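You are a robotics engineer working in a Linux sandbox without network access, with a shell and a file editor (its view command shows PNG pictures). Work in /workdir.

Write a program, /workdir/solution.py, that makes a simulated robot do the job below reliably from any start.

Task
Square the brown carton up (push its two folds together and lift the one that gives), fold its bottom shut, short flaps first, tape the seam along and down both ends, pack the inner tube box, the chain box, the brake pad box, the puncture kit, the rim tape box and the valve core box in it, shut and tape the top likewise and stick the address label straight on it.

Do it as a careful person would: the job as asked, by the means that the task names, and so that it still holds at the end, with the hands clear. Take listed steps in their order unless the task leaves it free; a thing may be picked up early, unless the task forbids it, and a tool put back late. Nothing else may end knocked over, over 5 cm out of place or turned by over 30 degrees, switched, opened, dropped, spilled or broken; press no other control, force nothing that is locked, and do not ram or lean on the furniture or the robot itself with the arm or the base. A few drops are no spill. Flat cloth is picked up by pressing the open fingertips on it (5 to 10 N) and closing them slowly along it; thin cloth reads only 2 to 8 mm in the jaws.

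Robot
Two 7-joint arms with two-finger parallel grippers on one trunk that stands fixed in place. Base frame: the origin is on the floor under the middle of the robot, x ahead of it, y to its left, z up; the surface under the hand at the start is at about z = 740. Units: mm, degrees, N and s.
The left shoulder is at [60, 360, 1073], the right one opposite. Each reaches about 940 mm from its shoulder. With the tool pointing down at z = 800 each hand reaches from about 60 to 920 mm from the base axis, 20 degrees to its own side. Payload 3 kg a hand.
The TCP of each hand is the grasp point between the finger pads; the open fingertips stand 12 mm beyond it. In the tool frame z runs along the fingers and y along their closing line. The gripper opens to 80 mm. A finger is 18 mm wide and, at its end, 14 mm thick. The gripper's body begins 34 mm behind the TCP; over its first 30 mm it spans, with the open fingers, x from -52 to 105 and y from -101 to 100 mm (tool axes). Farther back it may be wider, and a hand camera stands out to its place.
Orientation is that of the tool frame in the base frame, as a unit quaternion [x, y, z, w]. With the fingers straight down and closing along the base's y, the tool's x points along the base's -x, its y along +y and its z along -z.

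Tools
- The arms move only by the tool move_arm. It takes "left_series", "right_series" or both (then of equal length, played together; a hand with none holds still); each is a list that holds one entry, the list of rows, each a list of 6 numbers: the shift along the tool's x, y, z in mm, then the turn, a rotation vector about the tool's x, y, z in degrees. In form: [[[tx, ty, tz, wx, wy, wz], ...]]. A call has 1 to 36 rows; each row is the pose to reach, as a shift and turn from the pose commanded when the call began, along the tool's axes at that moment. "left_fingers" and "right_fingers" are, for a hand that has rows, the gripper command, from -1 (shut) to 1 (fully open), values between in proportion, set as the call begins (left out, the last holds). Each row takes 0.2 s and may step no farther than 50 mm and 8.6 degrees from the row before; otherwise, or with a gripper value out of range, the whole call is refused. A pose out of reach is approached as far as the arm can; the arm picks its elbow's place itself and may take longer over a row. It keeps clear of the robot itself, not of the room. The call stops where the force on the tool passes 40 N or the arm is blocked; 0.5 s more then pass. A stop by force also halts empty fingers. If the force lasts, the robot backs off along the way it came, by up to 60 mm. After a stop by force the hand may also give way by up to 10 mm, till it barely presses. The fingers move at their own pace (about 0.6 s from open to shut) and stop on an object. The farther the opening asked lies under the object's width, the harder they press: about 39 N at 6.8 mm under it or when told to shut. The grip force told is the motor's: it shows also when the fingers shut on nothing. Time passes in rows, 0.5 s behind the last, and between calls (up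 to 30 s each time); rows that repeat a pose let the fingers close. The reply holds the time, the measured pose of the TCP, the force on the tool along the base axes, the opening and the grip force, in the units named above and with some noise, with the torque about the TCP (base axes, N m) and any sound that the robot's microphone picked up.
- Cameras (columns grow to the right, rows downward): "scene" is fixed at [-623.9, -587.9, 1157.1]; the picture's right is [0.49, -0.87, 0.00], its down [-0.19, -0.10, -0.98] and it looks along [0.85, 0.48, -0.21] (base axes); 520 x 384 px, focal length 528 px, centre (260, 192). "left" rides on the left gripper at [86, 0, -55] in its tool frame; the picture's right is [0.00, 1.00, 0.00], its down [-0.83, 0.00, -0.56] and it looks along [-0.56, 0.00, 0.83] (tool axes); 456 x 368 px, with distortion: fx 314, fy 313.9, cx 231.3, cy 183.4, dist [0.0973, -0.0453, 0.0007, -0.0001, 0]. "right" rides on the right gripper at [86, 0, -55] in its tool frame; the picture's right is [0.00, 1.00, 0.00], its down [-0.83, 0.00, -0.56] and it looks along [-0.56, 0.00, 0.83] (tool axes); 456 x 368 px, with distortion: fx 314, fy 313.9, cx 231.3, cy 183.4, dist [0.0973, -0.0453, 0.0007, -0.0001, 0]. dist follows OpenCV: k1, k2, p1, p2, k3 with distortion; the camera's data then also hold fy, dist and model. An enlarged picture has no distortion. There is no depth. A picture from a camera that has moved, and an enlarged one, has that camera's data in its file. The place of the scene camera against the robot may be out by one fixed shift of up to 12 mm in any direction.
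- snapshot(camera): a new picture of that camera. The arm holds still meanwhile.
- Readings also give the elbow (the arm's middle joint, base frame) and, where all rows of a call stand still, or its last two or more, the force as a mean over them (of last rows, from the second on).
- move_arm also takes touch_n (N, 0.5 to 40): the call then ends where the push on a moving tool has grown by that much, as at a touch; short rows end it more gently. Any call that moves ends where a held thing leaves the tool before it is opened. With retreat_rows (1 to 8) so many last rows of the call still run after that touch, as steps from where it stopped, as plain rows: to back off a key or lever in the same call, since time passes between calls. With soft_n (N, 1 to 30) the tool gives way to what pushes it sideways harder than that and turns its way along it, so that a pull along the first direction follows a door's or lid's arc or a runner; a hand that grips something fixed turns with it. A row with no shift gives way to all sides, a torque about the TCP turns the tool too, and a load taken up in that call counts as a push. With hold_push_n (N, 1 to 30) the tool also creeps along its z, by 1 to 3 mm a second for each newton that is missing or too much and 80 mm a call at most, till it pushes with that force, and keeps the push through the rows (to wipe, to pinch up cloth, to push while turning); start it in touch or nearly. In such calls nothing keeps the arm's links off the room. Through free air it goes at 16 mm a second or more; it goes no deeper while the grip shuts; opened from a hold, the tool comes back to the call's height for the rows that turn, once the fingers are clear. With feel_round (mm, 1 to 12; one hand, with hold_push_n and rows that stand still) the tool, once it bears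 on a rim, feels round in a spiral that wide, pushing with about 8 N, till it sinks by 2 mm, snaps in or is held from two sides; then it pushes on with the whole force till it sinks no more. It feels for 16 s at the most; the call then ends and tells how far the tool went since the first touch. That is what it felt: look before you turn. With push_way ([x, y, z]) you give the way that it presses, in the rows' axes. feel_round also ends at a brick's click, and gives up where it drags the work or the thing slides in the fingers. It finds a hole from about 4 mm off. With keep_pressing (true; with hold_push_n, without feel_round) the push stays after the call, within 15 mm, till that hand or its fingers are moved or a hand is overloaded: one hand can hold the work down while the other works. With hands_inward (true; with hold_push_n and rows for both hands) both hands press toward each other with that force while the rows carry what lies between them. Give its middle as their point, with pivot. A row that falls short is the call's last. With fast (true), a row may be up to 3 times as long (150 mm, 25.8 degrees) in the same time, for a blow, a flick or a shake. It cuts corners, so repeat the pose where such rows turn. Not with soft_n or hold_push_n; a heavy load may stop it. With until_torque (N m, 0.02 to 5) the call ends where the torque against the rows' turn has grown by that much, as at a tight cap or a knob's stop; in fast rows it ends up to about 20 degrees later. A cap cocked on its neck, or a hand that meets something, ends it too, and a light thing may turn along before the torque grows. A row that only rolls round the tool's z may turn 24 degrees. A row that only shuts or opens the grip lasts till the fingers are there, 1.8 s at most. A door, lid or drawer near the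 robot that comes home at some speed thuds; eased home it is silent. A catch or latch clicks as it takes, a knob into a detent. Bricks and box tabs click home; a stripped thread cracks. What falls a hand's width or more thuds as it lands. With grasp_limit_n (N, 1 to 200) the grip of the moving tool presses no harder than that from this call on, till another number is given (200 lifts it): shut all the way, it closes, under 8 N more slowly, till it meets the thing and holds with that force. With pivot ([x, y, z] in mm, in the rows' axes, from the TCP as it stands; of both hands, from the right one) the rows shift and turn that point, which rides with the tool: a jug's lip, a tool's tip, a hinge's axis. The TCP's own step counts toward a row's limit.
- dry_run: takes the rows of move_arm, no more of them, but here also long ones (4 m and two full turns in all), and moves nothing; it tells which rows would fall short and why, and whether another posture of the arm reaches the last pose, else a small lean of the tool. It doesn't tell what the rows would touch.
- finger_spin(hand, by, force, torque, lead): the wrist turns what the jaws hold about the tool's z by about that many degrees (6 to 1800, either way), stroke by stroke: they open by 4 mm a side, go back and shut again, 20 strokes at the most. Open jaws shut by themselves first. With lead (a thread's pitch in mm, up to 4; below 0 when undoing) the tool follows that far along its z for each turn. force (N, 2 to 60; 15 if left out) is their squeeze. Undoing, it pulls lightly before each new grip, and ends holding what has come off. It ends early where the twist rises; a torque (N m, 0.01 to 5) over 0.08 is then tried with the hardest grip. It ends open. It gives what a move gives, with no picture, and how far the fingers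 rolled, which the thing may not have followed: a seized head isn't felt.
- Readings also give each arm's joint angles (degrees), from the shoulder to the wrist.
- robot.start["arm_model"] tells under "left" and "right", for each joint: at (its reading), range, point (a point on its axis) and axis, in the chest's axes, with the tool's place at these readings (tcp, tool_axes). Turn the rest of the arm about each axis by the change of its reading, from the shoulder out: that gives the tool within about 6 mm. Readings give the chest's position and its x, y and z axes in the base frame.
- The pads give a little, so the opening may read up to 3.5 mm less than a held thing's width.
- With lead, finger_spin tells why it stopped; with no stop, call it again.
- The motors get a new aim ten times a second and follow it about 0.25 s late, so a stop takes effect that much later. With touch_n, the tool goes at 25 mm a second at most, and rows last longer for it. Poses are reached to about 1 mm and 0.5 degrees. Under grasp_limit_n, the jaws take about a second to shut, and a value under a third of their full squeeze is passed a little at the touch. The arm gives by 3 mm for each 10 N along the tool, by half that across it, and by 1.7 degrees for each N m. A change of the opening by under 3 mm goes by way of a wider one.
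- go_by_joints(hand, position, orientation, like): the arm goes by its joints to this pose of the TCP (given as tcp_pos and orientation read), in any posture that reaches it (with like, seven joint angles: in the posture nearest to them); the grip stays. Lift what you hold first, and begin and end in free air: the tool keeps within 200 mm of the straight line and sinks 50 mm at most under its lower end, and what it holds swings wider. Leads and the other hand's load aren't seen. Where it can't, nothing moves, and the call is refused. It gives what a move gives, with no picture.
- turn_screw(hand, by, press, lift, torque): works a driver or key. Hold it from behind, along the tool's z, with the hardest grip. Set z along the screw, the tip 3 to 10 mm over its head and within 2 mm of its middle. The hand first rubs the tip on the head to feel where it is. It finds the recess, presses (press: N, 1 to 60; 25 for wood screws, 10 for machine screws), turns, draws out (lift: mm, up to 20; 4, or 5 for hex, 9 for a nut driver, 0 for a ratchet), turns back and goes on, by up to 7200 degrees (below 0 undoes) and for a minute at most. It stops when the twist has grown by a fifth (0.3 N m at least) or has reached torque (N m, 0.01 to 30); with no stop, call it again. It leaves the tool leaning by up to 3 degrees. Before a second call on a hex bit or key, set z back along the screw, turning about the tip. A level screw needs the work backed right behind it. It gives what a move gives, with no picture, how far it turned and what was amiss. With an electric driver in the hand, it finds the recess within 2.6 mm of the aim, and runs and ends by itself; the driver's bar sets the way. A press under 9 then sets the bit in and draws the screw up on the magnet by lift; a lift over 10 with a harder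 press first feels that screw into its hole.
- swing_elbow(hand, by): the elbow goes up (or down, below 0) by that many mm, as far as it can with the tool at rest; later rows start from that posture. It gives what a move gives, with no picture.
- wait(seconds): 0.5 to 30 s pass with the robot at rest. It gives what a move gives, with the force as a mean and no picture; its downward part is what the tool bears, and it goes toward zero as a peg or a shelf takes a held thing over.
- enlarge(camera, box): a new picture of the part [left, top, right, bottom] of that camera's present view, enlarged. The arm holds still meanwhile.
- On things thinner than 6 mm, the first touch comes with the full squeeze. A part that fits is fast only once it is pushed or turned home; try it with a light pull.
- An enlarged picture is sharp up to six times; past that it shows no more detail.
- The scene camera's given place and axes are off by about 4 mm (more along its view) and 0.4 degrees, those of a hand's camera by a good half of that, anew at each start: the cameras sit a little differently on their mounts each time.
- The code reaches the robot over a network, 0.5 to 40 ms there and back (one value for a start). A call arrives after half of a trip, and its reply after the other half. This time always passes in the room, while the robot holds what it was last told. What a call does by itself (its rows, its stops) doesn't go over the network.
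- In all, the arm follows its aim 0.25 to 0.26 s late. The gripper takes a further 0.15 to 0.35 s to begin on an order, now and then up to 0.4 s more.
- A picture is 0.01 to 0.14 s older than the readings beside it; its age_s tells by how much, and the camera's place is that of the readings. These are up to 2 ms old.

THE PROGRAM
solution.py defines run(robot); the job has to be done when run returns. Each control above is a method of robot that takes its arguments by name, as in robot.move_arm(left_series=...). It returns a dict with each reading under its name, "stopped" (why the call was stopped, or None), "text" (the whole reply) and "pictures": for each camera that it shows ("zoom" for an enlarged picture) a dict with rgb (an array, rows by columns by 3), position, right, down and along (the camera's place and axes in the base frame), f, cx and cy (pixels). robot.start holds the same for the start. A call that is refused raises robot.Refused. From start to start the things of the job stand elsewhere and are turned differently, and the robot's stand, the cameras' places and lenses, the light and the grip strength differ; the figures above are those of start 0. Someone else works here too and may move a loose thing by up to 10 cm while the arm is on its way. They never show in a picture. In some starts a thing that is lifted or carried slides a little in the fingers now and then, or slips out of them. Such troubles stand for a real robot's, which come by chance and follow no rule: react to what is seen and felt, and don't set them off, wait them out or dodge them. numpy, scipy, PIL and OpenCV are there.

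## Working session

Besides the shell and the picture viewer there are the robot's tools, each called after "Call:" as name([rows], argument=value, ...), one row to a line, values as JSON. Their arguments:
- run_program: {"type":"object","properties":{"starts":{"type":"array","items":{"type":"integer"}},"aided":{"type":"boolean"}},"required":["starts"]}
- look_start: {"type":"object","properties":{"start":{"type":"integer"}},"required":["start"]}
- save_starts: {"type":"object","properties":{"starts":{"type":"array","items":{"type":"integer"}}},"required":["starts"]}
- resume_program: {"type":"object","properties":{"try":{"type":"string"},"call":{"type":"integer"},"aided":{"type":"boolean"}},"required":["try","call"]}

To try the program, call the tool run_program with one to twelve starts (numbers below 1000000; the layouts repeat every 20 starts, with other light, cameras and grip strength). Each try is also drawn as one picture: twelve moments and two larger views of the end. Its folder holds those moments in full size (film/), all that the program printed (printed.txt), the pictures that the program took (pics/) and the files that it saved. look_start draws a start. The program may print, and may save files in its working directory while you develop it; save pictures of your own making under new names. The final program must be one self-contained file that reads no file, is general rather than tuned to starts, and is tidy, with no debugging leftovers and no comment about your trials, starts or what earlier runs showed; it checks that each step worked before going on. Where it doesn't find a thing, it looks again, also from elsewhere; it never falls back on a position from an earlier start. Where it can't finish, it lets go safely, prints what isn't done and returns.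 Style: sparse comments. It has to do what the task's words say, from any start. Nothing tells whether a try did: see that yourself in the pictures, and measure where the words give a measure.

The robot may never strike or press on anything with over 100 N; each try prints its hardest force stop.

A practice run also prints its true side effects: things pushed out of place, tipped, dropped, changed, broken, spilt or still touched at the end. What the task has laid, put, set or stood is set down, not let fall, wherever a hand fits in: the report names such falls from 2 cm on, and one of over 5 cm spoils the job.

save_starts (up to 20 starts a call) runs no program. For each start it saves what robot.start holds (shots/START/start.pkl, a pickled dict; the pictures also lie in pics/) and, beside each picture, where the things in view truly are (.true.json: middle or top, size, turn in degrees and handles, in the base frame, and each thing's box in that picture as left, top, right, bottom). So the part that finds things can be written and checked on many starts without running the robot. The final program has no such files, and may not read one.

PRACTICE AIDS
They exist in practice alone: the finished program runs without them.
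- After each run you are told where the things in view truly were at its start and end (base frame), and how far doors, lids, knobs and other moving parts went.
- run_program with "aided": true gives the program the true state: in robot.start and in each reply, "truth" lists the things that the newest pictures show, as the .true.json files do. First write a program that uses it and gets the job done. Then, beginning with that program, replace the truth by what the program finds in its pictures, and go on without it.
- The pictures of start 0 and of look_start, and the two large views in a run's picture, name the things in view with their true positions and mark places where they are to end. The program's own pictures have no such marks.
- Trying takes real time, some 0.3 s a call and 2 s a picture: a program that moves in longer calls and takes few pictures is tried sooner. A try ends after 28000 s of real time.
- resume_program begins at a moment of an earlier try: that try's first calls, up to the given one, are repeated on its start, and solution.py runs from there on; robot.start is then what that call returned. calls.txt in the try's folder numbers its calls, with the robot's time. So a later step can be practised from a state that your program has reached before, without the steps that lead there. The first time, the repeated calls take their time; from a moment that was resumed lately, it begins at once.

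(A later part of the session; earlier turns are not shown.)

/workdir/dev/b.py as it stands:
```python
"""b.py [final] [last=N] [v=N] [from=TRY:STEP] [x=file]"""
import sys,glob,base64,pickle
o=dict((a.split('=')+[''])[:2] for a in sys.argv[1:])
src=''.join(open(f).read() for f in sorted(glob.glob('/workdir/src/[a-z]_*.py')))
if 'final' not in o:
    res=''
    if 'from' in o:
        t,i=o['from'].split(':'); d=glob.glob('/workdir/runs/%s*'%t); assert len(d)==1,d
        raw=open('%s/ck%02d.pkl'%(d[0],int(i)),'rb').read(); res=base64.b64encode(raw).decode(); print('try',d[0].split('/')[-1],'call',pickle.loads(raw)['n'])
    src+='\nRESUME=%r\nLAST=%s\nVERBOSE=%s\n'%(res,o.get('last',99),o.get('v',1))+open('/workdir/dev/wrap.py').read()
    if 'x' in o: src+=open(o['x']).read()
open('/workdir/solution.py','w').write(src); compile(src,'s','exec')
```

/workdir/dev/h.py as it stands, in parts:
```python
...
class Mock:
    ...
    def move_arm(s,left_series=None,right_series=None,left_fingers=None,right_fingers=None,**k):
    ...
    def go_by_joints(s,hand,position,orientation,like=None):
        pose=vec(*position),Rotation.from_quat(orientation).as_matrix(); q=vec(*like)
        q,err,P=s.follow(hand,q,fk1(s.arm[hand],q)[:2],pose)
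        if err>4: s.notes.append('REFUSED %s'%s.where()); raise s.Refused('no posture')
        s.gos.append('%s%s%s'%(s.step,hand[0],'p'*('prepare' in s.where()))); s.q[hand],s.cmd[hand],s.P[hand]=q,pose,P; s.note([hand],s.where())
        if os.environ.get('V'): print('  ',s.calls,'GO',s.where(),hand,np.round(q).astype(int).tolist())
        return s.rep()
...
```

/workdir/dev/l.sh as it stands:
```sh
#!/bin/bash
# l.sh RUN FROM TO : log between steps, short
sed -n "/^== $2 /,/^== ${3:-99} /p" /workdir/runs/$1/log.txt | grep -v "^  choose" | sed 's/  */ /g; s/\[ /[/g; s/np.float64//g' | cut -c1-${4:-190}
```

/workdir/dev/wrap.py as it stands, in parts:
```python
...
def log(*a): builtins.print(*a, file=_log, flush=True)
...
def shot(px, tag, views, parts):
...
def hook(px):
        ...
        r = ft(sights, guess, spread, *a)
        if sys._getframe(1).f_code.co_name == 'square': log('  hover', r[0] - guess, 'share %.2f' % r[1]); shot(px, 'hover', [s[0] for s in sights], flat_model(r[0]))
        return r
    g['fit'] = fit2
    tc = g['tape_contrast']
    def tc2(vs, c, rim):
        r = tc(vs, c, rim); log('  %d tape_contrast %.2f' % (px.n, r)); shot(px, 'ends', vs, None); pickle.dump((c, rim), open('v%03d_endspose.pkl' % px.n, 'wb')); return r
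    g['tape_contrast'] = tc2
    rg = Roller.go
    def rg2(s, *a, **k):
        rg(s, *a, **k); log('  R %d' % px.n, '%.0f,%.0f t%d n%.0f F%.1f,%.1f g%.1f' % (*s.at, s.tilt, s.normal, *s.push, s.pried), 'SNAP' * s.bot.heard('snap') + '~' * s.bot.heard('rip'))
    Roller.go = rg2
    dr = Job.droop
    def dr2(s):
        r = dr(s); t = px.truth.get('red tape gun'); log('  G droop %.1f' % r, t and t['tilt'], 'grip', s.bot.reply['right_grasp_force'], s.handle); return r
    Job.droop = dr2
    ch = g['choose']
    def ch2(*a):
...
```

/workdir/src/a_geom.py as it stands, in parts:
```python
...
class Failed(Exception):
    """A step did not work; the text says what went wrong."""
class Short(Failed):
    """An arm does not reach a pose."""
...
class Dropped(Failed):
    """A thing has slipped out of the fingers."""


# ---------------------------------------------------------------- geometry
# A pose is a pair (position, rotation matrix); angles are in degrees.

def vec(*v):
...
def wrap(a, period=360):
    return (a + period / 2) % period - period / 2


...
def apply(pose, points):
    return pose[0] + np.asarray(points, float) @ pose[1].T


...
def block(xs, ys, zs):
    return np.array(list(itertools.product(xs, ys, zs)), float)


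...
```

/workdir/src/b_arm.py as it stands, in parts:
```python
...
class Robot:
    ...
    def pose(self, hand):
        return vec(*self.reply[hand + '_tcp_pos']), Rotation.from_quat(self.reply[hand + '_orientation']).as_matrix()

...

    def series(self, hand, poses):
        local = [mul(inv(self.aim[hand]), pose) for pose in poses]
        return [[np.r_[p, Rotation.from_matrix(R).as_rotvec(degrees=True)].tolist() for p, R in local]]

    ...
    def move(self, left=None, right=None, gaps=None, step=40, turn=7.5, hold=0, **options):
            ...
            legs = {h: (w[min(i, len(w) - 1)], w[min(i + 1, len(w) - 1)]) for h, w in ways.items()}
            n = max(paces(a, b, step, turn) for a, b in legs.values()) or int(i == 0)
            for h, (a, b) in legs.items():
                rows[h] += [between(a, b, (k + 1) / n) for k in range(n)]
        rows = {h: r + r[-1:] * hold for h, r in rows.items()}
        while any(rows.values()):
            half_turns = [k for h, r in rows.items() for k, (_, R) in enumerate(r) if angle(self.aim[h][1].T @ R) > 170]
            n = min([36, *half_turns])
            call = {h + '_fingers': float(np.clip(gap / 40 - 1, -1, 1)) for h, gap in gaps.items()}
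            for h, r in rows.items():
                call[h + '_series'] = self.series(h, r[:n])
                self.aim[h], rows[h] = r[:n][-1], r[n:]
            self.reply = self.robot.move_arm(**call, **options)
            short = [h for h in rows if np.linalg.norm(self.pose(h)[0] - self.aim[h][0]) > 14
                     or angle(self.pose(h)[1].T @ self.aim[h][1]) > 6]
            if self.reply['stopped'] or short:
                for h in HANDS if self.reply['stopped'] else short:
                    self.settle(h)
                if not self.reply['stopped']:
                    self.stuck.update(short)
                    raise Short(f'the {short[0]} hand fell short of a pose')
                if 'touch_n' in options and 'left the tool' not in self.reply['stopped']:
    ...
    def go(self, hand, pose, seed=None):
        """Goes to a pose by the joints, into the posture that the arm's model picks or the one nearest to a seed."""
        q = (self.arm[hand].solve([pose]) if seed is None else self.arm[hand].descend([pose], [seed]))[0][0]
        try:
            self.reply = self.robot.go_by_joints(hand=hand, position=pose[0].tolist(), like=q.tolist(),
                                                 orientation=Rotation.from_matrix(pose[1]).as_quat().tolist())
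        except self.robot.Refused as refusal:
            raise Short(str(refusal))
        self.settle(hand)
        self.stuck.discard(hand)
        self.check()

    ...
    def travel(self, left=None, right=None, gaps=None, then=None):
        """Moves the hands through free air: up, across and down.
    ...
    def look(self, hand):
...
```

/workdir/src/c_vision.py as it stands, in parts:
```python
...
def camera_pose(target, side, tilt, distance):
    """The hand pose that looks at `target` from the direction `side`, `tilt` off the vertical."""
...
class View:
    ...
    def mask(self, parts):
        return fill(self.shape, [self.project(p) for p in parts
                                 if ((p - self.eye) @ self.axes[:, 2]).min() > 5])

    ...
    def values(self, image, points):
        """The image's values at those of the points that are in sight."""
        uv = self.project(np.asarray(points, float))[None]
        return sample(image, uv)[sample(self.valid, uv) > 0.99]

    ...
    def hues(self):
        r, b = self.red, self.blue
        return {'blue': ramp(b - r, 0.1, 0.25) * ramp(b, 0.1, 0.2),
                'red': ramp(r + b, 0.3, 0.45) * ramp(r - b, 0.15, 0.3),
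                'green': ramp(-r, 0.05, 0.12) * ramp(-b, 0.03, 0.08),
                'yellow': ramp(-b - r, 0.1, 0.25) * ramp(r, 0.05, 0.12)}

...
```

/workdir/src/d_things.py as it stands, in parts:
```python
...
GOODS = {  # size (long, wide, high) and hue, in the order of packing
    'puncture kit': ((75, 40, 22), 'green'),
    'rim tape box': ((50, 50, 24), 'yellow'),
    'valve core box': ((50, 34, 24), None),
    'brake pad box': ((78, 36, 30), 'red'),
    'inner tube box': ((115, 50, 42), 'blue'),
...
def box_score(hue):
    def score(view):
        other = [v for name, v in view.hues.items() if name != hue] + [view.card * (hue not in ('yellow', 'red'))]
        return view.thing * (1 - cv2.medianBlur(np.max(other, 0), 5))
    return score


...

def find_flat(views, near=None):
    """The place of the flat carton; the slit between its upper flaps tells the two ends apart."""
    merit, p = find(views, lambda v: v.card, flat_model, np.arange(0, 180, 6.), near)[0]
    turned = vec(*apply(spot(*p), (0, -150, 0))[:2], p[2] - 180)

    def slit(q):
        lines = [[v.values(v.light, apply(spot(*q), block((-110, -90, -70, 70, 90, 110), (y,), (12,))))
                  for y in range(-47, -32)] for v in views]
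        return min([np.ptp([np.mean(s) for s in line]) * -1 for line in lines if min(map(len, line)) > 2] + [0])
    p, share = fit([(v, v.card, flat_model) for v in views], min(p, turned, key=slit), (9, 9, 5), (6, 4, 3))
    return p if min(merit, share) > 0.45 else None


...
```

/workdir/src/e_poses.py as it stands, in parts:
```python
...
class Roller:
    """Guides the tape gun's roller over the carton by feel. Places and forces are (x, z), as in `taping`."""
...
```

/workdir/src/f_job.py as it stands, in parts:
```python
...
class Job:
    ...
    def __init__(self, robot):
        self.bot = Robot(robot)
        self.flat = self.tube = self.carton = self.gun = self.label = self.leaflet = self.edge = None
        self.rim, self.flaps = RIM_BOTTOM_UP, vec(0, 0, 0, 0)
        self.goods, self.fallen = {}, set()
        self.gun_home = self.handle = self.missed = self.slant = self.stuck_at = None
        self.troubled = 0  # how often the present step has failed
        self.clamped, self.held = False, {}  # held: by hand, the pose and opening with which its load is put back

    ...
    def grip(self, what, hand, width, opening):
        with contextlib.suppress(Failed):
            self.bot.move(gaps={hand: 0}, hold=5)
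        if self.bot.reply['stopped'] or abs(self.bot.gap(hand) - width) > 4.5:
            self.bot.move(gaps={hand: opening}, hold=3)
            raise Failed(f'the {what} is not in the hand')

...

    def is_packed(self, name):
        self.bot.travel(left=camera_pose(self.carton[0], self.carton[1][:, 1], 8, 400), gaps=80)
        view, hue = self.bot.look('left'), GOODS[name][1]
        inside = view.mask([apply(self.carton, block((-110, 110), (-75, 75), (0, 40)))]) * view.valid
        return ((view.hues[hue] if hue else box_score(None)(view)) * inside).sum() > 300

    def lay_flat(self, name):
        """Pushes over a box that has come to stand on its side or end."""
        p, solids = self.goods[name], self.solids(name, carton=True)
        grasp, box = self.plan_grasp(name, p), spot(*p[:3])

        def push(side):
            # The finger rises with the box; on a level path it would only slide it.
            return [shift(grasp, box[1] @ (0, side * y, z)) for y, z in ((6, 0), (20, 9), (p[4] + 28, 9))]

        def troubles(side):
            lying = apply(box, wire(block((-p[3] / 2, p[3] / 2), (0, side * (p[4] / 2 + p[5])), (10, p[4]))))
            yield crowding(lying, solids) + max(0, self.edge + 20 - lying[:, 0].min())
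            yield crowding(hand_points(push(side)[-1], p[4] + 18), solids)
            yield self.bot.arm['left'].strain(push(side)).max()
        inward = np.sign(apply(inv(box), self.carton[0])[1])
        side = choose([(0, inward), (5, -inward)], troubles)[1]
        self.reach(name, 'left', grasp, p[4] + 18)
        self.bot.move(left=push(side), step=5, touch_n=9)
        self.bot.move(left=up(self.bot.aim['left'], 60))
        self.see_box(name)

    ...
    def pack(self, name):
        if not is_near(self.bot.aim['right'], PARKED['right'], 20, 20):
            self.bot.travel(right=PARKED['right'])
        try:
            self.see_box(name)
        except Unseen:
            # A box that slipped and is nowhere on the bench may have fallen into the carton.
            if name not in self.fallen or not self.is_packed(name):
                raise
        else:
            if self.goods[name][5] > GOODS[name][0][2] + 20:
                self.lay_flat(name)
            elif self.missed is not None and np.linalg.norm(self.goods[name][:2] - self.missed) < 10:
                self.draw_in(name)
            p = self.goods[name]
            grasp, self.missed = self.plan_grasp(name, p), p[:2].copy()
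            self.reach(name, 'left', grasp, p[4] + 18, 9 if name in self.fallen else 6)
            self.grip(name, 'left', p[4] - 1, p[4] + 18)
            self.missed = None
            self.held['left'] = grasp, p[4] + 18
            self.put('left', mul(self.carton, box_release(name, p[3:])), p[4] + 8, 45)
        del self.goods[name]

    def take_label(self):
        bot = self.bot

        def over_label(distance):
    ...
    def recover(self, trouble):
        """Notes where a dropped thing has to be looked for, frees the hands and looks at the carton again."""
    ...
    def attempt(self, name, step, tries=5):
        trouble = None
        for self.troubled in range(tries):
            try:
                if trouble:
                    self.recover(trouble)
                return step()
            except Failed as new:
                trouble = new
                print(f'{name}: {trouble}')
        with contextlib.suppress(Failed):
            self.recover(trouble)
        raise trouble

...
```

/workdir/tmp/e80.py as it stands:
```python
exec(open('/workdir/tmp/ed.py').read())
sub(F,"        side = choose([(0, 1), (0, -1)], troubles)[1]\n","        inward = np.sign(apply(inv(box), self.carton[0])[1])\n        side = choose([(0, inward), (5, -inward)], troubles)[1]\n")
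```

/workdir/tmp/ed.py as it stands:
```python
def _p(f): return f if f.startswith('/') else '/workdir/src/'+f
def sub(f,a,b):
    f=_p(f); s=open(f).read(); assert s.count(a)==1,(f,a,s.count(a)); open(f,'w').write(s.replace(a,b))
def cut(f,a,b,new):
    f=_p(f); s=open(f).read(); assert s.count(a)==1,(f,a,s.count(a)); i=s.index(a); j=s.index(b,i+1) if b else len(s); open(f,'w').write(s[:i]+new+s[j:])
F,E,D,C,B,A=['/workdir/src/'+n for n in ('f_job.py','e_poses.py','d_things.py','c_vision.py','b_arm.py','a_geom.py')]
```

```bash
cd /workdir; cat dev/s.sh; dev/s.sh 092 170 6; dev/l.sh 092_start410 1 2 190 | head -40; ls runs/092_start410 | grep "v0[0-5].*png"
```

```text
#!/bin/bash
# s.sh RUNPREFIX : troubles of each start
for d in /workdir/runs/$1_start*; do echo "-- $(basename $d): $(grep '^==' $d/log.txt | tail -1)"; grep -E "PRINT|FAILED|DONE|DRY|SOUND|None|TEXT|  G " $d/log.txt | grep -v snap | sed 's/  */ /g' | cut -c1-${2:-230} | head -${3:-24}; done
-- 092_start400: == 21 press the label down (call 426, 750s)
 G droop 1.4 None grip 39.8 [ 56.9 -0.5 -15.4]
 G droop 0.6 None grip 40.4 [ 57.7 -1.2 -16.6]
DONE 437 767.3
-- 092_start403: == 21 press the label down (call 431, 747s)
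 G droop -0.2 None grip 26.1 [ 60.9 2.4 -20.7]
 G droop -0.6 None grip 26.0 [ 60.1 1.7 -19.8]
DONE 442 766.2
-- 092_start404: == 21 press the label down (call 424, 742s)
 G droop 0.2 None grip 30.6 [ 57.2 -0.7 -15.4]
 G droop -0.4 None grip 31.6 [ 56.8 -1.1 -15.3]
DONE 435 762.6
-- 092_start406: == 21 press the label down (call 426, 759s)
 G droop -0.2 None grip 40.0 [ 58.1 -4.5 -17.7]
 G droop -1.6 None grip 39.5 [ 59.6 -6. -19.4]
DONE 438 779.5
-- 092_start407: == 21 press the label down (call 428, 772s)
 G droop 0.6 None grip 23.8 [ 54.5 -4.6 -12.7]
 G droop 0.6 None grip 23.7 [ 55. -5.2 -12.8]
DONE 439 792.0
-- 092_start408: == 21 press the label down (call 417, 738s)
 G droop -2.3 None grip 35.1 [ 59.9 -1.8 -20.1]
 G droop -2.5 None grip 34.9 [ 58.6 -2. -18.5]
DONE 428 756.3
-- 092_start409: == 21 press the label down (call 424, 738s)
 G droop 1.9 None grip 25.3 [ 56.8 -6.3 -15. ]
 G droop 2.2 None grip 25.0 [ 57.7 -6.8 -16.8]
DONE 435 757.1
-- 092_start410: == 21 press the label down (call 475, 833s)
 33 SOUND ['heard: thud']
 40 find_tube None 0.4s
 43 find_tube None 0.4s
 46 find_tube None 0.3s
PRINT square the carton: the squared carton is not to be seen
 51 find_tube None 0.4s
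-- 092_start411: == 21 press the label down (call 422, 761s)
 G droop 2.8 None grip 22.8 [ 55.8 -1.8 -15. ]
 G droop 1.7 None grip 23.1 [ 56.3 -2.2 -15.6]
DONE 435 784.5
-- 092_start412: == 21 press the label down (call 440, 792s)
 G droop 0.5 None grip 31.0 [ 59.4 -1. -19. ]
 G droop 0.3 None grip 31.0 [ 59.1 -1. -18.5]
DONE 451 810.5
-- 092_start414: == 21 press the label down (call 453, 796s)
 G droop 0.2 None grip 26.4 [ 53.4 -2.2 -11. ]
 G droop 0.3 None grip 26.3 [ 55. -2.5 -11.3]
DONE 464 814.1
-- 092_start418: == 21 press the label down (call 427, 752s)
 G droop 0.5 None grip 29.9 [ 58. -2.1 -16.3]
 G droop -0.5 None grip 29.8 [ 58.5 -2.5 -17.4]
DONE 438 770.7
== 1 square the carton (call 11, 13s)
 12 move 20s l [524 183 1037] F[-0.4 -0.4 0.4] g80 [36, -7, -15, 132, 0, 54, -69] r [526 -146 1037] F[-0.6 0. 0.4] g80 [25, -4, -1, 129, 2, 54, -67] 
 14 find_flat [518.5 89.6 3.3] 0.1s
 15 move 23s l [516 124 881] F[-0.5 -0.3 -0.2] g80 r [530 -98 882] F[0.3 0.6 0.5] g80 
 16 move 24s l [518 124 786] F[0. 0.2 0. ] g80 r [529 -96 786] F[0.6 0.3 -1. ] g80 
 17 move 26s l [517 126 763] F[-1.8 1.6 11. ] g80 r [528 -97 765] F[-3.5 -1.5 8.9] g80 
 18 move 27s l [517 126 763] F[1.1 0.9 5.3] g80 r [529 -97 766] F[-1.6 -0.3 8.2] g80 
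 19 move 28s l [516 126 763] F[1. 0.5 3.3] g80 r [529 -97 765] F[-1.5 -1.2 6.7] g80 
 20 move 30s l [477 149 762] F[0.6 -1. 4.9] g80 r [490 -74 766] F[1.6 -0.3 6.2] g80 
 21 move 31s l [477 150 791] F[-0.3 0. -0.7] g80 r [487 -73 791] F[-0.4 0.1 -0.1] g80 
 22 move 34s l [481 206 1032] F[-0.6 0.4 -0.6] g80 r [484 -122 1035] F[-0.1 0.1 1. ] g80 
 24 find_flat [479.4 112.7 3.5] 0.2s
 plan [485.6 12.8 -5.5] cost 1.0 0.3s
 25 move 39s l [488 220 886] F[-0.2 0.2 -0.1] g40 [35, 3, -16, 147, 1, 30, -69] r [506 -99 891] F[0.2 0.3 0. ] g80 [30, 10, 0, 136, 16, 30, 13] 
 26 move 40s l [487 219 820] F[0. 0. -0.9] g40 r [508 -100 829] F[0.3 0.5 0.3] g80 
 hover [-0.9 -0.5 -1.4] share 0.83
 29 move 42s l [489 239 766] F[-0.1 0.1 -0.2] g40 r [509 -119 777] F[-0.4 0.2 0. ] g80 
 30 move 43s l [488 239 758] F[-0.2 -0.5 1.4] g40 r [509 -117 769] F[0.3 -0.5 -0.7] g80 
 31 move 45s l [487 230 757] F[-1. 11. -1.3] g40 r [508 -110 769] F[0.6 -12.7 0.1] g80 
 32 move 47s l [487 230 757] F[-2.7 19.5 0.1] g40 r [508 -109 769] F[1.5 -20.1 0.2] g80 
 33 move 54s l [503 134 878] F[0.5 -0.2 -0.1] g40 [29, 10, -3, 140, 32, 28, -95] r [492 -112 916] F[0.4 -0.6 -0.4] g80 [12, 5, 11, 142, 75, 39, -38] 
 33 SOUND ['heard: thud']
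 34 move 57s l [508 81 895] F[0.3 -0.1 -0.6] g40 [19, 13, 5, 134, 71, 43, -131] r [492 -80 935] F[0.1 0.3 0.6] g80 [13, 4, 12, 141, 86, 41, -43] 
 35 move 62s l [513 135 780] F[0.6 0.8 0.5] g40 [17, 29, 0, 130, 80, 45, -150] r [495 -58 920] F[0.4 0.4 -0.1] g80 [24, 7, 9, 138, 28, 27, 16] 
 36 move 64s l [515 148 768] F[0.1 0.8 0.9] g40 r [491 -86 926] F[-0.7 0.3 0.1] g80 
 37 move 65s l [516 149 868] F[0. 0.5 -1. ] g40 r [486 -145 968] F[0. 1.4 0. ] g80 
 38 move 68s l [484 179 1115] F[-0.2 -0.3 -0.2] g80 [17, -17, 5, 131, 4, 66, -70] r [486 -150 1114] F[-1.2 0. 0.3] g80 [26, -15, 0, 128, 2, 66, -65] 
 40 find_tube None 0.4s
 41 move 70s l [567 187 1152] F[0.4 0.2 0.7] g80 r [402 -164 1154] F[0.8 0.1 0.6] g80 
 43 find_tube None 0.4s
 44 move 74s l [419 196 1157] F[0.8 -0.5 0.5] g80 r [552 -170 1156] F[0.1 0.5 -0.6] g80 
 46 find_tube None 0.3s
PRINT square the carton: the squared carton is not to be seen
 47 move 75s r [551 -172 1176] F[0.2 -0.3 -1. ] g80 
 48 move 76s l [418 197 1178] F[-0.5 -1. 0.1] g80 
 49 move 78s l [487 177 1114] F[0. 0.7 0.8] g80 r [488 -152 1112] F[0.2 0.8 0.2] g80 
 51 find_tube None 0.4s
 52 move 80s l [568 192 1156] F[-0.1 0.7 -0.3] g80 r [404 -161 1157] F[0.7 0.3 0.4] g80 
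 54 find_tube None 0.3s
 55 move 83s l [417 190 1154] F[0.6 1.4 0.1] g80 r [551 -171 1153] F[-0.7 0.4 0.1] g80 
v011_flat.png
v014_flat.png
v024_flat.png
v028_hover.png
v040_tube.png
v043_tube.png
v046_tube.png
v051_tube.png
v054_tube.png
v057_tube.png
```

```bash
cd /workdir; cp -r src tmp/src_092; cat > tmp/e1.py <<'EOF'
exec(open('/workdir/tmp/ed.py').read())
cut(F,"    def is_packed(self, name):","    def lay_flat",'''    def is_packed(self, name):
        """Whether more of the box's colour shows in the carton than did after the box before."""
        self.bot.travel(left=camera_pose(self.carton[0], self.carton[1][:, 1], 8, 400), gaps=80)
        areas, hue = colours_inside(self.bot.look('left'), self.carton), GOODS[name][1]
        if areas[hue] < self.contents.get(hue, 0) + 250:
            return False
        self.contents = areas
        return True

''')
sub(D,"def find_flat(views",'''def colours_inside(view, carton):
    """By hue, how many pixels of goods show in the open carton."""
    inside = view.mask([apply(carton, block((-110, 110), (-75, 75), (0, 40)))]) * view.valid
    return {hue: ((view.hues[hue] if hue else box_score(None)(view)) * inside).sum() for _, hue in GOODS.values()}


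def find_flat(views''')
sub(F,"        self.goods, self.fallen = {}, set()\n","        self.goods, self.contents, self.fallen, self.stowed = {}, {}, set(), set()\n")
sub(F,"""            # A box that slipped and is nowhere on the bench may have fallen into the carton.
            if name not in self.fallen or not self.is_packed(name):
                raise
""","""            # A box that has left the fingers and is nowhere on the bench may lie in the carton.
            if name not in self.stowed and not (name in self.fallen and self.is_packed(name)):
                raise
""")
sub(F,"""p[4] + 8, 45)
        del self.goods[name]""","""p[4] + 8, 45)
            self.stowed.add(name)
            if not self.is_packed(name):
                self.fallen.add(name)
                raise Failed(f'the {name} does not show in the carton')
        del self.goods[name]""")
sub(B,"""            self.reply = self.robot.move_arm(**call, **options)
""","""            self.command(self.robot.move_arm, **call, **options)
""")
sub(B,"""        try:
            self.reply = self.robot.go_by_joints(hand=hand, position=pose[0].tolist(), like=q.tolist(),
                                                 orientation=Rotation.from_matrix(pose[1]).as_quat().tolist())
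        except self.robot.Refused as refusal:
            raise Short(str(refusal))
""","""        self.command(self.robot.go_by_joints, hand=hand, position=pose[0].tolist(), like=q.tolist(),
                     orientation=Rotation.from_matrix(pose[1]).as_quat().tolist())
""")
sub(B,"    def series(self, hand, poses):","""    def command(self, control, **arguments):
        try:
            self.reply = control(**arguments)
        except self.robot.Refused as refusal:
            raise Short(str(refusal)) from None

    def series(self, hand, poses):""")
sub(F,"            except Failed as new:","            except TROUBLES as new:")
sub(F,"""        with contextlib.suppress(Failed):
            self.recover(trouble)
        raise trouble""","""        with contextlib.suppress(*TROUBLES):
            self.recover(trouble)
        raise Failed(trouble)""")
sub(A,'''    """A thing has slipped out of the fingers."""

''','''    """A thing has slipped out of the fingers."""


TROUBLES = Failed, ValueError, IndexError, cv2.error  # the last three: a picture that can't be made sense of

''')
sub('/workdir/dev/wrap.py',"    rg = Roller.go\n","""    ci = g['colours_inside']
    def ci2(v, c):
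        r = ci(v, c); log('  %d inside' % px.n, *['%s=%d' % kv for kv in r.items()]); shot(px, 'inside', [v], None); return r
    g['colours_inside'] = ci2
    rg = Roller.go
""")
EOF
python3 tmp/e1.py; python3 dev/b.py; sed -n '/^def run/,$p' dev/wrap.py | tail -8; grep -n "self.robot" src/*.py
```

```text
            else: step()
        log('DONE', px.n, px.t)
    except Exception as e:
        log('FAILED', repr(e), [(f.name, f.lineno) for f in traceback.extract_tb(e.__traceback__)][1:])
        for h in HANDS: log('   ', h, job.bot.pose(h)[0], 'aim', job.bot.aim[h][0], np.round(job.bot.reply[h + '_joint angles']))
    for cam in ('scene', 'left', 'right'):
        cv2.imwrite('end_%s.png' % cam, px.snapshot(camera=cam)['pictures'][cam]['rgb'][:, :, ::-1])
    log('end', true_carton(px))
src/b_arm.py:158:        self.robot, self.reply = robot, robot.start
src/b_arm.py:182:        except self.robot.Refused as refusal:
src/b_arm.py:216:            self.command(self.robot.move_arm, **call, **options)
src/b_arm.py:236:        self.command(self.robot.go_by_joints, hand=hand, position=pose[0].tolist(), like=q.tolist(),
src/b_arm.py:308:        picture = self.robot.snapshot(camera=hand)['pictures'][hand]
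```

```bash
cd /workdir; cat > tmp/e1.py <<'EOF'
exec(open('/workdir/tmp/ed.py').read())
cut(B,"            call = {h + '_fingers'","            short = [h for","""            fingers = {h + '_fingers': float(np.clip(gap / 40 - 1, -1, 1)) for h, gap in gaps.items()}
            series = {h + '_series': self.series(h, r[:n]) for h, r in rows.items()}
            self.command(self.robot.move_arm, **series, **fingers, **options)
            for h, r in rows.items():
                self.aim[h], rows[h] = r[:n][-1], r[n:]
""")
EOF
python3 tmp/e1.py; python3 dev/b.py
```

```text
(no output)
```

Call:
run_program(starts=[421,422,425,433,435,436,437,439,440,443,450,452])

```text
start 421: the program ran to its end; ended at 952 s after 540 calls; force stops 0; side effects: none; picture: runs/093_start421/film.png
truly, at the start (base frame, mm): brown carton middle [501.0, -10.0, 742.0], turned -74.0 degrees; inner tube box middle [402.0, 184.0, 761.0], turned 5.0 degrees; brown carton inside top [458.0, -22.0, 818.0], turned -74.0 degrees; chain box middle [365.0, 295.0, 754.0], turned 157.0 degrees; brake pad box middle [528.0, 175.0, 755.0], turned -5.0 degrees; puncture kit middle [511.0, 277.0, 751.0], turned -67.0 degrees; rim tape box middle [669.0, 108.0, 752.0], turned -6.0 degrees; valve core box middle [762.0, 182.0, 752.0], turned -117.0 degrees; address label middle [470.0, -504.0, 815.0], turned -99.0 degrees; brown carton left wall middle [491.0, 24.0, 748.0], turned to 2.0 degrees (shut 90.0, open 0.0); brown carton left top flap middle [573.0, 47.0, 748.0], turned to 0.0 degrees (shut 90.0, open 0.0); brown carton left bottom flap middle [409.0, 0.0, 748.0], turned to 0.0 degrees (shut 90.0, open 0.0); red tape gun middle [546.0, -327.0, 769.0], turned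 2.0 degrees; brown carton back bottom flap middle [457.0, -179.0, 751.0], turned to 0.0 degrees (shut 90.0, open 0.0); brown carton front top flap middle [586.0, 15.0, 742.0], turned to 0.0 degrees (shut 90.0, open 0.0); brown carton back wall middle [542.0, -154.0, 751.0], turned to 178.0 degrees (shut 90.0, open 0.0)
truly, at the end (base frame, mm): brown carton middle [558.0, -50.0, 792.0], turned -163.0 degrees; address label middle [553.0, -7.0, 845.0], turned -73.0 degrees; brown carton back top flap middle [521.0, 60.0, 843.0], turned to 90.1 degrees (shut 90.0, open 0.0); brown carton front top flap middle [546.0, -14.0, 843.0], turned to 90.1 degrees (shut 90.0, open 0.0); brown carton left top flap middle [604.0, 45.0, 839.0], turned to 89.8 degrees (shut 90.0, open 0.0); brown carton right top flap middle [463.0, 1.0, 839.0], turned to 89.8 degrees (shut 90.0, open 0.0); brown carton back wall middle [510.0, 96.0, 792.0], turned to 90.7 degrees (shut 90.0, open 0.0); brown carton left wall middle [641.0, 57.0, 792.0], turned to 89.3 degrees (shut 90.0, open 0.0); brown carton right wall middle [427.0, -10.0, 792.0], turned to 89.3 degrees (shut 90.0, open 0.0); red tape gun middle [545.0, -335.0, 769.0], turned -1.0 degrees; sprocket spacer middle [603.0, 405.0, 755.0], turned -90.0 degrees; sprocket spacer middle [678.0, 405.0, 755.0], turned -90.0 degrees
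truly, parts that move: brown carton left wall turns from 90 (shut) to 0 (open) degrees: 2 at the start, 2 to 134.3 on the way, 89.3 at the end; brown carton left top flap turns from 90 (shut) to 0 (open) degrees: 0 at the start, -119.2 to 131.4 on the way, 89.8 at the end; brown carton left bottom flap turns from 90 (shut) to 0 (open) degrees: 0 at the start, 0 to 163.1 on the way, 89.7 at the end; brown carton back bottom flap turns from 90 (shut) to 0 (open) degrees: 0 at the start, 0 to 90.3 on the way, 90 at the end; brown carton front top flap turns from 90 (shut) to 0 (open) degrees: 0 at the start, -117.8 to 90.5 on the way, 90.1 at the end; brown carton back wall turns from 90 (shut) to 0 (open) degrees: 178 at the start, 45.7 to 178 on the way, 90.7 at the end; brown carton right bottom flap turns from 90 (shut) to 0 (open) degrees: -0 at the start, -0 to 163.2 on the way, 89.7 at the end; brown carton front bottom flap turns from 90 (shut) to 0 (open) degrees: 0 at the start, 0 to 90.3 on the way, 90 at the end
tape the bottom: stopped in row 22 (right hand): the held thing left the tool; the commanded pose is now the measured one

start 422: the program ran to its end; ended at 1015 s after 596 calls; force stops 1, the hardest at 41 N; side effects: address label is still touched; picture: runs/093_start422/film.png
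truly, at the start (base frame, mm): brown carton middle [423.0, 100.0, 742.0], turned -90.0 degrees; inner tube box middle [420.0, 412.0, 761.0], turned 117.0 degrees; brown carton inside top [378.0, 100.0, 818.0], turned -90.0 degrees; chain box middle [314.0, 415.0, 754.0], turned 84.0 degrees; brake pad box middle [600.0, 31.0, 755.0], turned -131.0 degrees; puncture kit middle [638.0, 167.0, 751.0], turned -103.0 degrees; rim tape box middle [671.0, 353.0, 752.0], turned 76.0 degrees; valve core box middle [512.0, 381.0, 752.0], turned -127.0 degrees; address label middle [423.0, -410.0, 815.0], turned -90.0 degrees; brown carton back top flap middle [512.0, -50.0, 751.0], turned to 0.0 degrees (shut 90.0, open 0.0); brown carton back wall middle [423.0, -50.0, 751.0], turned to 178.0 degrees (shut 90.0, open 0.0); brown carton back bottom flap middle [334.0, -50.0, 751.0], turned to 0.0 degrees (shut 90.0, open 0.0); red tape gun middle [452.0, -255.0, 769.0], turned 0.0 degrees; brown carton front top flap middle [512.0, 100.0, 742.0], turned to 0.0 degrees (shut 90.0, open 0.0); brown carton left top flap middle [508.0, 135.0, 748.0], turned to 0.0 degrees (shut 90.0, open 0.0); brown carton left wall middle [423.0, 135.0, 748.0], turned to 2.0 degrees (shut 90.0, open 0.0)
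truly, at the end (base frame, mm): brown carton middle [493.0, 38.0, 792.0], turned -162.0 degrees; address label middle [469.0, -52.0, 1092.0], turned 94.0 degrees; brown carton front top flap middle [481.0, 75.0, 843.0], turned to 90.2 degrees (shut 90.0, open 0.0); brown carton back top flap middle [458.0, 148.0, 843.0], turned to 90.0 degrees (shut 90.0, open 0.0); brown carton right top flap middle [399.0, 89.0, 839.0], turned to 89.9 degrees (shut 90.0, open 0.0); brown carton left top flap middle [539.0, 134.0, 839.0], turned to 89.9 degrees (shut 90.0, open 0.0); brown carton back wall middle [446.0, 185.0, 792.0], turned to 89.8 degrees (shut 90.0, open 0.0); brown carton right wall middle [363.0, 77.0, 792.0], turned to 90.2 degrees (shut 90.0, open 0.0); brown carton left wall middle [576.0, 146.0, 792.0], turned to 90.2 degrees (shut 90.0, open 0.0); brown carton back bottom flap middle [458.0, 148.0, 742.0], turned to 90.0 degrees (shut 90.0, open 0.0); red tape gun middle [454.0, -267.0, 769.0], turned -3.0 degrees; sprocket spacer middle [553.0, 505.0, 755.0], turned -90.0 degrees; leaflet middle [787.0, 25.0, 873.0], turned -90.0 degrees; sprocket spacer middle [628.0, 505.0, 755.0], turned -90.0 degrees
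truly, parts that move: brown carton back top flap turns from 90 (shut) to 0 (open) degrees: 0 at the start, -112.9 to 90.3 on the way, 90 at the end; brown carton back wall turns from 90 (shut) to 0 (open) degrees: 178 at the start, 46.5 to 178 on the way, 89.8 at the end; brown carton back bottom flap turns from 90 (shut) to 0 (open) degrees: 0 at the start, 0 to 90.1 on the way, 90 at the end; brown carton front top flap turns from 90 (shut) to 0 (open) degrees: 0 at the start, -125.7 to 90.6 on the way, 90.2 at the end; brown carton left top flap turns from 90 (shut) to 0 (open) degrees: 0 at the start, -126.8 to 131 on the way, 89.9 at the end; brown carton left wall turns from 90 (shut) to 0 (open) degrees: 2 at the start, 2 to 133.5 on the way, 90.2 at the end; brown carton left bottom flap turns from 90 (shut) to 0 (open) degrees: 0 at the start, 0 to 168.2 on the way, 89.7 at the end; brown carton right wall turns from 90 (shut) to 0 (open) degrees: 2 at the start, 2 to 92.4 on the way, 90.2 at the end
stick the label on: the label is not to be seen on the carton
stick the label on: stopped in row 7 (left hand): the force on the tool passed its limit at 41 N (the readings are from after the stop); the commanded pose is now the measured one
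stick the label on: stopped in row 11 (right hand): the held thing left the tool; the commanded pose is now the measured one
stick the label on: the label is not to be seen on the carton
stick the label on: the label is not to be seen on the carton

start 425: the program ran to its end; ended at 806 s after 466 calls; force stops 0; side effects: none; picture: runs/093_start425/film.png
truly, at the start (base frame, mm): inner tube box middle [412.0, 304.0, 761.0], turned 0.0 degrees; brown carton inside top [623.0, 91.0, 818.0], turned 175.0 degrees; chain box middle [429.0, 431.0, 754.0], turned -27.0 degrees; brake pad box middle [334.0, 416.0, 755.0], turned -89.0 degrees; puncture kit middle [533.0, 292.0, 751.0], turned -79.0 degrees; rim tape box middle [613.0, 366.0, 752.0], turned -67.0 degrees; valve core box middle [750.0, 275.0, 752.0], turned 67.0 degrees; address label middle [434.0, -404.0, 815.0], turned -102.0 degrees; brown carton back top flap middle [463.0, -30.0, 751.0], turned to 0.0 degrees (shut 90.0, open 0.0); brown carton right top flap middle [428.0, -23.0, 744.0], turned to -0.0 degrees (shut 90.0, open 0.0); brown carton back wall middle [470.0, 59.0, 751.0], turned to 178.0 degrees (shut 90.0, open 0.0); brown carton front top flap middle [612.0, -42.0, 742.0], turned to 0.0 degrees (shut 90.0, open 0.0); brown carton left top flap middle [647.0, -41.0, 748.0], turned to 0.0 degrees (shut 90.0, open 0.0); brown carton back bottom flap middle [477.0, 147.0, 751.0], turned to 0.0 degrees (shut 90.0, open 0.0); red tape gun middle [490.0, -250.0, 769.0], turned 1.0 degrees; brown carton left wall middle [654.0, 43.0, 748.0], turned to 2.0 degrees (shut 90.0, open 0.0)
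truly, at the end (base frame, mm): brown carton middle [558.0, 38.0, 792.0], turned -163.0 degrees; address label middle [544.0, 81.0, 845.0], turned -73.0 degrees; brown carton front top flap middle [546.0, 75.0, 843.0], turned to 90.2 degrees (shut 90.0, open 0.0); brown carton back top flap middle [521.0, 148.0, 843.0], turned to 90.1 degrees (shut 90.0, open 0.0); brown carton left top flap middle [604.0, 133.0, 839.0], turned to 89.9 degrees (shut 90.0, open 0.0); brown carton right top flap middle [463.0, 90.0, 839.0], turned to 89.9 degrees (shut 90.0, open 0.0); brown carton back wall middle [509.0, 184.0, 792.0], turned to 90.9 degrees (shut 90.0, open 0.0); brown carton left wall middle [640.0, 145.0, 792.0], turned to 89.1 degrees (shut 90.0, open 0.0); brown carton right wall middle [427.0, 78.0, 792.0], turned to 89.1 degrees (shut 90.0, open 0.0); red tape gun middle [491.0, -264.0, 769.0], turned -2.0 degrees; sprocket spacer middle [603.0, 505.0, 755.0], turned -90.0 degrees; leaflet middle [871.0, -9.0, 873.0], turned -85.0 degrees; sprocket spacer middle [678.0, 505.0, 755.0], turned -90.0 degrees
truly, parts that move: brown carton back top flap turns from 90 (shut) to 0 (open) degrees: 0 at the start, -114.6 to 90.3 on the way, 90.1 at the end; brown carton right top flap turns from 90 (shut) to 0 (open) degrees: -0 at the start, -120 to 130.4 on the way, 89.9 at the end; brown carton back wall turns from 90 (shut) to 0 (open) degrees: 178 at the start, 46.1 to 178 on the way, 90.9 at the end; brown carton front top flap turns from 90 (shut) to 0 (open) degrees: 0 at the start, -114.1 to 90.3 on the way, 90.2 at the end; brown carton left top flap turns from 90 (shut) to 0 (open) degrees: 0 at the start, -125.4 to 129.6 on the way, 89.9 at the end;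 brown carton back bottom flap turns from 90 (shut) to 0 (open) degrees: 0 at the start, 0 to 90.3 on the way, 90 at the end; brown carton left wall turns from 90 (shut) to 0 (open) degrees: 2 at the start, 2 to 133.9 on the way, 89.1 at the end; brown carton right bottom flap turns from 90 (shut) to 0 (open) degrees: -0 at the start, -0 to 162.4 on the way, 89.7 at the end

start 433: the program ran to its end; ended at 821 s after 488 calls; force stops 0; side effects: none; picture: runs/093_start433/film.png
truly, at the start (base frame, mm): brown carton middle [525.0, 167.0, 742.0], turned -70.0 degrees; inner tube box middle [465.0, 456.0, 761.0], turned 90.0 degrees; brown carton inside top [483.0, 152.0, 818.0], turned -70.0 degrees; chain box middle [368.0, 450.0, 754.0], turned 26.0 degrees; brake pad box middle [662.0, 454.0, 755.0], turned 1.0 degrees; puncture kit middle [693.0, 345.0, 751.0], turned -44.0 degrees; rim tape box middle [501.0, 344.0, 752.0], turned -154.0 degrees; valve core box middle [563.0, 467.0, 752.0], turned 43.0 degrees; address label middle [434.0, -353.0, 815.0], turned -100.0 degrees; brown carton back wall middle [577.0, 26.0, 751.0], turned to 178.0 degrees (shut 90.0, open 0.0); brown carton back top flap middle [660.0, 57.0, 751.0], turned to 0.0 degrees (shut 90.0, open 0.0); brown carton back bottom flap middle [494.0, -4.0, 751.0], turned to 0.0 degrees (shut 90.0, open 0.0); sprocket spacer middle [603.0, 555.0, 755.0], turned -90.0 degrees; brown carton front top flap middle [609.0, 198.0, 742.0], turned to 0.0 degrees (shut 90.0, open 0.0); red tape gun middle [557.0, -188.0, 769.0], turned 4.0 degrees; brown carton left wall middle [513.0, 200.0, 748.0], turned to 2.0 degrees (shut 90.0, open 0.0)
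truly, at the end (base frame, mm): brown carton middle [515.0, 102.0, 792.0], turned -162.0 degrees; address label middle [512.0, 148.0, 845.0], turned -72.0 degrees; brown carton front top flap middle [503.0, 138.0, 843.0], turned to 90.2 degrees (shut 90.0, open 0.0); brown carton back top flap middle [479.0, 212.0, 843.0], turned to 90.1 degrees (shut 90.0, open 0.0); brown carton right top flap middle [421.0, 152.0, 839.0], turned to 89.9 degrees (shut 90.0, open 0.0); brown carton left top flap middle [561.0, 198.0, 839.0], turned to 89.9 degrees (shut 90.0, open 0.0); brown carton back wall middle [467.0, 248.0, 792.0], turned to 90.3 degrees (shut 90.0, open 0.0); brown carton right wall middle [385.0, 141.0, 792.0], turned to 89.7 degrees (shut 90.0, open 0.0); brown carton left wall middle [598.0, 210.0, 792.0], turned to 89.7 degrees (shut 90.0, open 0.0); red tape gun middle [565.0, -193.0, 769.0], turned 3.0 degrees; sprocket spacer middle [603.0, 555.0, 755.0], turned -90.0 degrees
truly, parts that move: brown carton back wall turns from 90 (shut) to 0 (open) degrees: 178 at the start, 47.1 to 178 on the way, 90.3 at the end; brown carton back top flap turns from 90 (shut) to 0 (open) degrees: 0 at the start, -115.8 to 90.3 on the way, 90.1 at the end; brown carton back bottom flap turns from 90 (shut) to 0 (open) degrees: 0 at the start, 0 to 90.1 on the way, 90 at the end; brown carton front top flap turns from 90 (shut) to 0 (open) degrees: 0 at the start, -115.5 to 90.5 on the way, 90.2 at the end; brown carton left wall turns from 90 (shut) to 0 (open) degrees: 2 at the start, 2 to 132.9 on the way, 89.7 at the end; brown carton left bottom flap turns from 90 (shut) to 0 (open) degrees: 0 at the start, 0 to 162.8 on the way, 89.7 at the end; brown carton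 front bottom flap turns from 90 (shut) to 0 (open) degrees: 0 at the start, 0 to 90.3 on the way, 90 at the end; brown carton left top flap turns from 90 (shut) to 0 (open) degrees: 0 at the start, -119.5 to 129.4 on the way, 89.9 at the end
tape the top: stopped in row 9 (right hand): the held thing left the tool; the commanded pose is now the measured one

start 435: the program ran to its end; ended at 782 s after 455 calls; force stops 0; side effects: none; picture: runs/093_start435/film.png
truly, at the start (base frame, mm): inner tube box middle [499.0, 229.0, 761.0], turned -161.0 degrees; brown carton inside top [381.0, 19.0, 818.0], turned -78.0 degrees; chain box middle [469.0, 378.0, 754.0], turned 1.0 degrees; brake pad box middle [693.0, 265.0, 755.0], turned 96.0 degrees; puncture kit middle [678.0, -1.0, 751.0], turned -36.0 degrees; rim tape box middle [673.0, 110.0, 752.0], turned 51.0 degrees; valve core box middle [617.0, 313.0, 752.0], turned 108.0 degrees; address label middle [402.0, -470.0, 815.0], turned -79.0 degrees; brown carton back top flap middle [543.0, -99.0, 751.0], turned to 0.0 degrees (shut 90.0, open 0.0); brown carton back wall middle [456.0, -118.0, 751.0], turned to 178.0 degrees (shut 90.0, open 0.0); red tape gun middle [473.0, -293.0, 769.0], turned 4.0 degrees; brown carton back bottom flap middle [369.0, -136.0, 751.0], turned to 0.0 degrees (shut 90.0, open 0.0); brown carton front top flap middle [512.0, 47.0, 742.0], turned to 0.0 degrees (shut 90.0, open 0.0); brown carton left top flap middle [501.0, 81.0, 748.0], turned to 0.0 degrees (shut 90.0, open 0.0); brown carton left wall middle [418.0, 63.0, 748.0], turned to 2.0 degrees (shut 90.0, open 0.0); brown carton front bottom flap middle [338.0, 10.0, 742.0], turned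 to 0.0 degrees (shut 90.0, open 0.0)
truly, at the end (base frame, mm): brown carton middle [511.0, 16.0, 792.0], turned -162.0 degrees; address label middle [505.0, 60.0, 845.0], turned -71.0 degrees; brown carton back top flap middle [476.0, 126.0, 843.0], turned to 90.2 degrees (shut 90.0, open 0.0); brown carton front top flap middle [500.0, 53.0, 843.0], turned to 90.2 degrees (shut 90.0, open 0.0); brown carton left top flap middle [558.0, 112.0, 839.0], turned to 89.9 degrees (shut 90.0, open 0.0); brown carton right top flap middle [417.0, 67.0, 839.0], turned to 89.9 degrees (shut 90.0, open 0.0); brown carton back wall middle [464.0, 163.0, 792.0], turned to 90.3 degrees (shut 90.0, open 0.0); brown carton left wall middle [594.0, 123.0, 792.0], turned to 89.7 degrees (shut 90.0, open 0.0); brown carton right wall middle [381.0, 56.0, 792.0], turned to 89.7 degrees (shut 90.0, open 0.0); red tape gun middle [475.0, -302.0, 769.0], turned 3.0 degrees; sprocket spacer middle [603.0, 455.0, 755.0], turned -90.0 degrees; sprocket spacer middle [678.0, 455.0, 755.0], turned -90.0 degrees
truly, parts that move: brown carton back top flap turns from 90 (shut) to 0 (open) degrees: 0 at the start, -116.8 to 90.3 on the way, 90.2 at the end; brown carton back wall turns from 90 (shut) to 0 (open) degrees: 178 at the start, 45 to 178 on the way, 90.3 at the end; brown carton back bottom flap turns from 90 (shut) to 0 (open) degrees: 0 at the start, 0 to 90.1 on the way, 90 at the end; brown carton front top flap turns from 90 (shut) to 0 (open) degrees: 0 at the start, -116.7 to 90.4 on the way, 90.2 at the end; brown carton left top flap turns from 90 (shut) to 0 (open) degrees: 0 at the start, -126 to 137.8 on the way, 89.9 at the end; brown carton left wall turns from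 90 (shut) to 0 (open) degrees: 2 at the start, 2 to 135 on the way, 89.7 at the end; brown carton front bottom flap turns from 90 (shut) to 0 (open) degrees: 0 at the start, 0 to 90.3 on the way, 90 at the end; brown carton right top flap turns from 90 (shut) to 0 (open) degrees: -0 at the start, -125.2 to 133.2 on the way, 89.9 at the end

start 436: the program ran to its end; ended at 801 s after 461 calls; force stops 0; side effects: none; picture: runs/093_start436/film.png
truly, at the start (base frame, mm): brown carton middle [614.0, 18.0, 742.0], turned -92.0 degrees; inner tube box middle [579.0, 225.0, 761.0], turned 163.0 degrees; brown carton inside top [570.0, 20.0, 818.0], turned -92.0 degrees; chain box middle [540.0, 366.0, 754.0], turned -18.0 degrees; brake pad box middle [724.0, 203.0, 755.0], turned -64.0 degrees; puncture kit middle [638.0, 343.0, 751.0], turned 93.0 degrees; rim tape box middle [803.0, 113.0, 752.0], turned -85.0 degrees; valve core box middle [830.0, 219.0, 752.0], turned 37.0 degrees; address label middle [647.0, -467.0, 815.0], turned -96.0 degrees; brown carton back wall middle [609.0, -132.0, 751.0], turned to 178.0 degrees (shut 90.0, open 0.0); brown carton back top flap middle [697.0, -135.0, 751.0], turned to 0.0 degrees (shut 90.0, open 0.0); brown carton right wall middle [607.0, -167.0, 744.0], turned to 2.0 degrees (shut 90.0, open 0.0); sprocket spacer middle [753.0, 455.0, 755.0], turned -90.0 degrees; brown carton back bottom flap middle [520.0, -128.0, 751.0], turned to 0.0 degrees (shut 90.0, open 0.0); brown carton right bottom flap middle [522.0, -163.0, 744.0], turned to -0.0 degrees (shut 90.0, open 0.0); red tape gun middle [664.0, -303.0, 769.0], turned -5.0 degrees
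truly, at the end (base frame, mm): brown carton middle [592.0, -90.0, 792.0], turned -162.0 degrees; address label middle [581.0, -45.0, 845.0], turned -72.0 degrees; brown carton front top flap middle [580.0, -54.0, 843.0], turned to 90.2 degrees (shut 90.0, open 0.0); brown carton back top flap middle [557.0, 20.0, 843.0], turned to 90.1 degrees (shut 90.0, open 0.0); brown carton left top flap middle [639.0, 5.0, 839.0], turned to 89.9 degrees (shut 90.0, open 0.0); brown carton right top flap middle [498.0, -39.0, 839.0], turned to 89.9 degrees (shut 90.0, open 0.0); brown carton back wall middle [545.0, 56.0, 792.0], turned to 90.2 degrees (shut 90.0, open 0.0); brown carton left wall middle [675.0, 17.0, 792.0], turned to 89.8 degrees (shut 90.0, open 0.0); brown carton right wall middle [462.0, -51.0, 792.0], turned to 89.8 degrees (shut 90.0, open 0.0); red tape gun middle [671.0, -306.0, 769.0], turned -6.0 degrees
truly, parts that move: brown carton back wall turns from 90 (shut) to 0 (open) degrees: 178 at the start, 45.4 to 178 on the way, 90.2 at the end; brown carton back top flap turns from 90 (shut) to 0 (open) degrees: 0 at the start, -117.7 to 90.3 on the way, 90.1 at the end; brown carton right wall turns from 90 (shut) to 0 (open) degrees: 2 at the start, 2 to 134.6 on the way, 89.8 at the end; brown carton back bottom flap turns from 90 (shut) to 0 (open) degrees: 0 at the start, 0 to 90.3 on the way, 90 at the end; brown carton right bottom flap turns from 90 (shut) to 0 (open) degrees: -0 at the start, -0 to 162.8 on the way, 89.7 at the end; brown carton left bottom flap turns from 90 (shut) to 0 (open) degrees: 0 at the start, 0 to 159.7 on the way, 89.7 at the end; brown carton front bottom flap turns from 90 (shut) to 0 (open) degrees: 0 at the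 start, 0 to 90.3 on the way, 90 at the end; brown carton left wall turns from 90 (shut) to 0 (open) degrees: 2 at the start, 2 to 134.6 on the way, 89.8 at the end

start 437: the program ran to its end; ended at 819 s after 460 calls; force stops 1, the hardest at 40 N; side effects: none; picture: runs/093_start437/film.png
truly, at the start (base frame, mm): brown carton middle [494.0, 114.0, 742.0], turned -94.0 degrees; inner tube box middle [506.0, 412.0, 761.0], turned 74.0 degrees; brown carton inside top [449.0, 117.0, 818.0], turned -94.0 degrees; chain box middle [378.0, 412.0, 754.0], turned -131.0 degrees; brake pad box middle [405.0, 295.0, 755.0], turned -66.0 degrees; puncture kit middle [636.0, 325.0, 751.0], turned 147.0 degrees; rim tape box middle [701.0, 116.0, 752.0], turned -53.0 degrees; valve core box middle [729.0, 320.0, 752.0], turned -17.0 degrees; address label middle [509.0, -413.0, 815.0], turned -75.0 degrees; brown carton back top flap middle [573.0, -41.0, 751.0], turned to 0.0 degrees (shut 90.0, open 0.0); brown carton back wall middle [484.0, -36.0, 751.0], turned to 178.0 degrees (shut 90.0, open 0.0); brown carton left bottom flap middle [411.0, 154.0, 748.0], turned to 0.0 degrees (shut 90.0, open 0.0); brown carton right wall middle [482.0, -71.0, 744.0], turned to 2.0 degrees (shut 90.0, open 0.0); brown carton left wall middle [496.0, 149.0, 748.0], turned to 2.0 degrees (shut 90.0, open 0.0); brown carton front top flap middle [582.0, 108.0, 742.0], turned to 0.0 degrees (shut 90.0, open 0.0); brown carton back bottom flap middle [396.0, -30.0, 751.0], turned to 0.0 degrees (shut 90.0, open 0.0)
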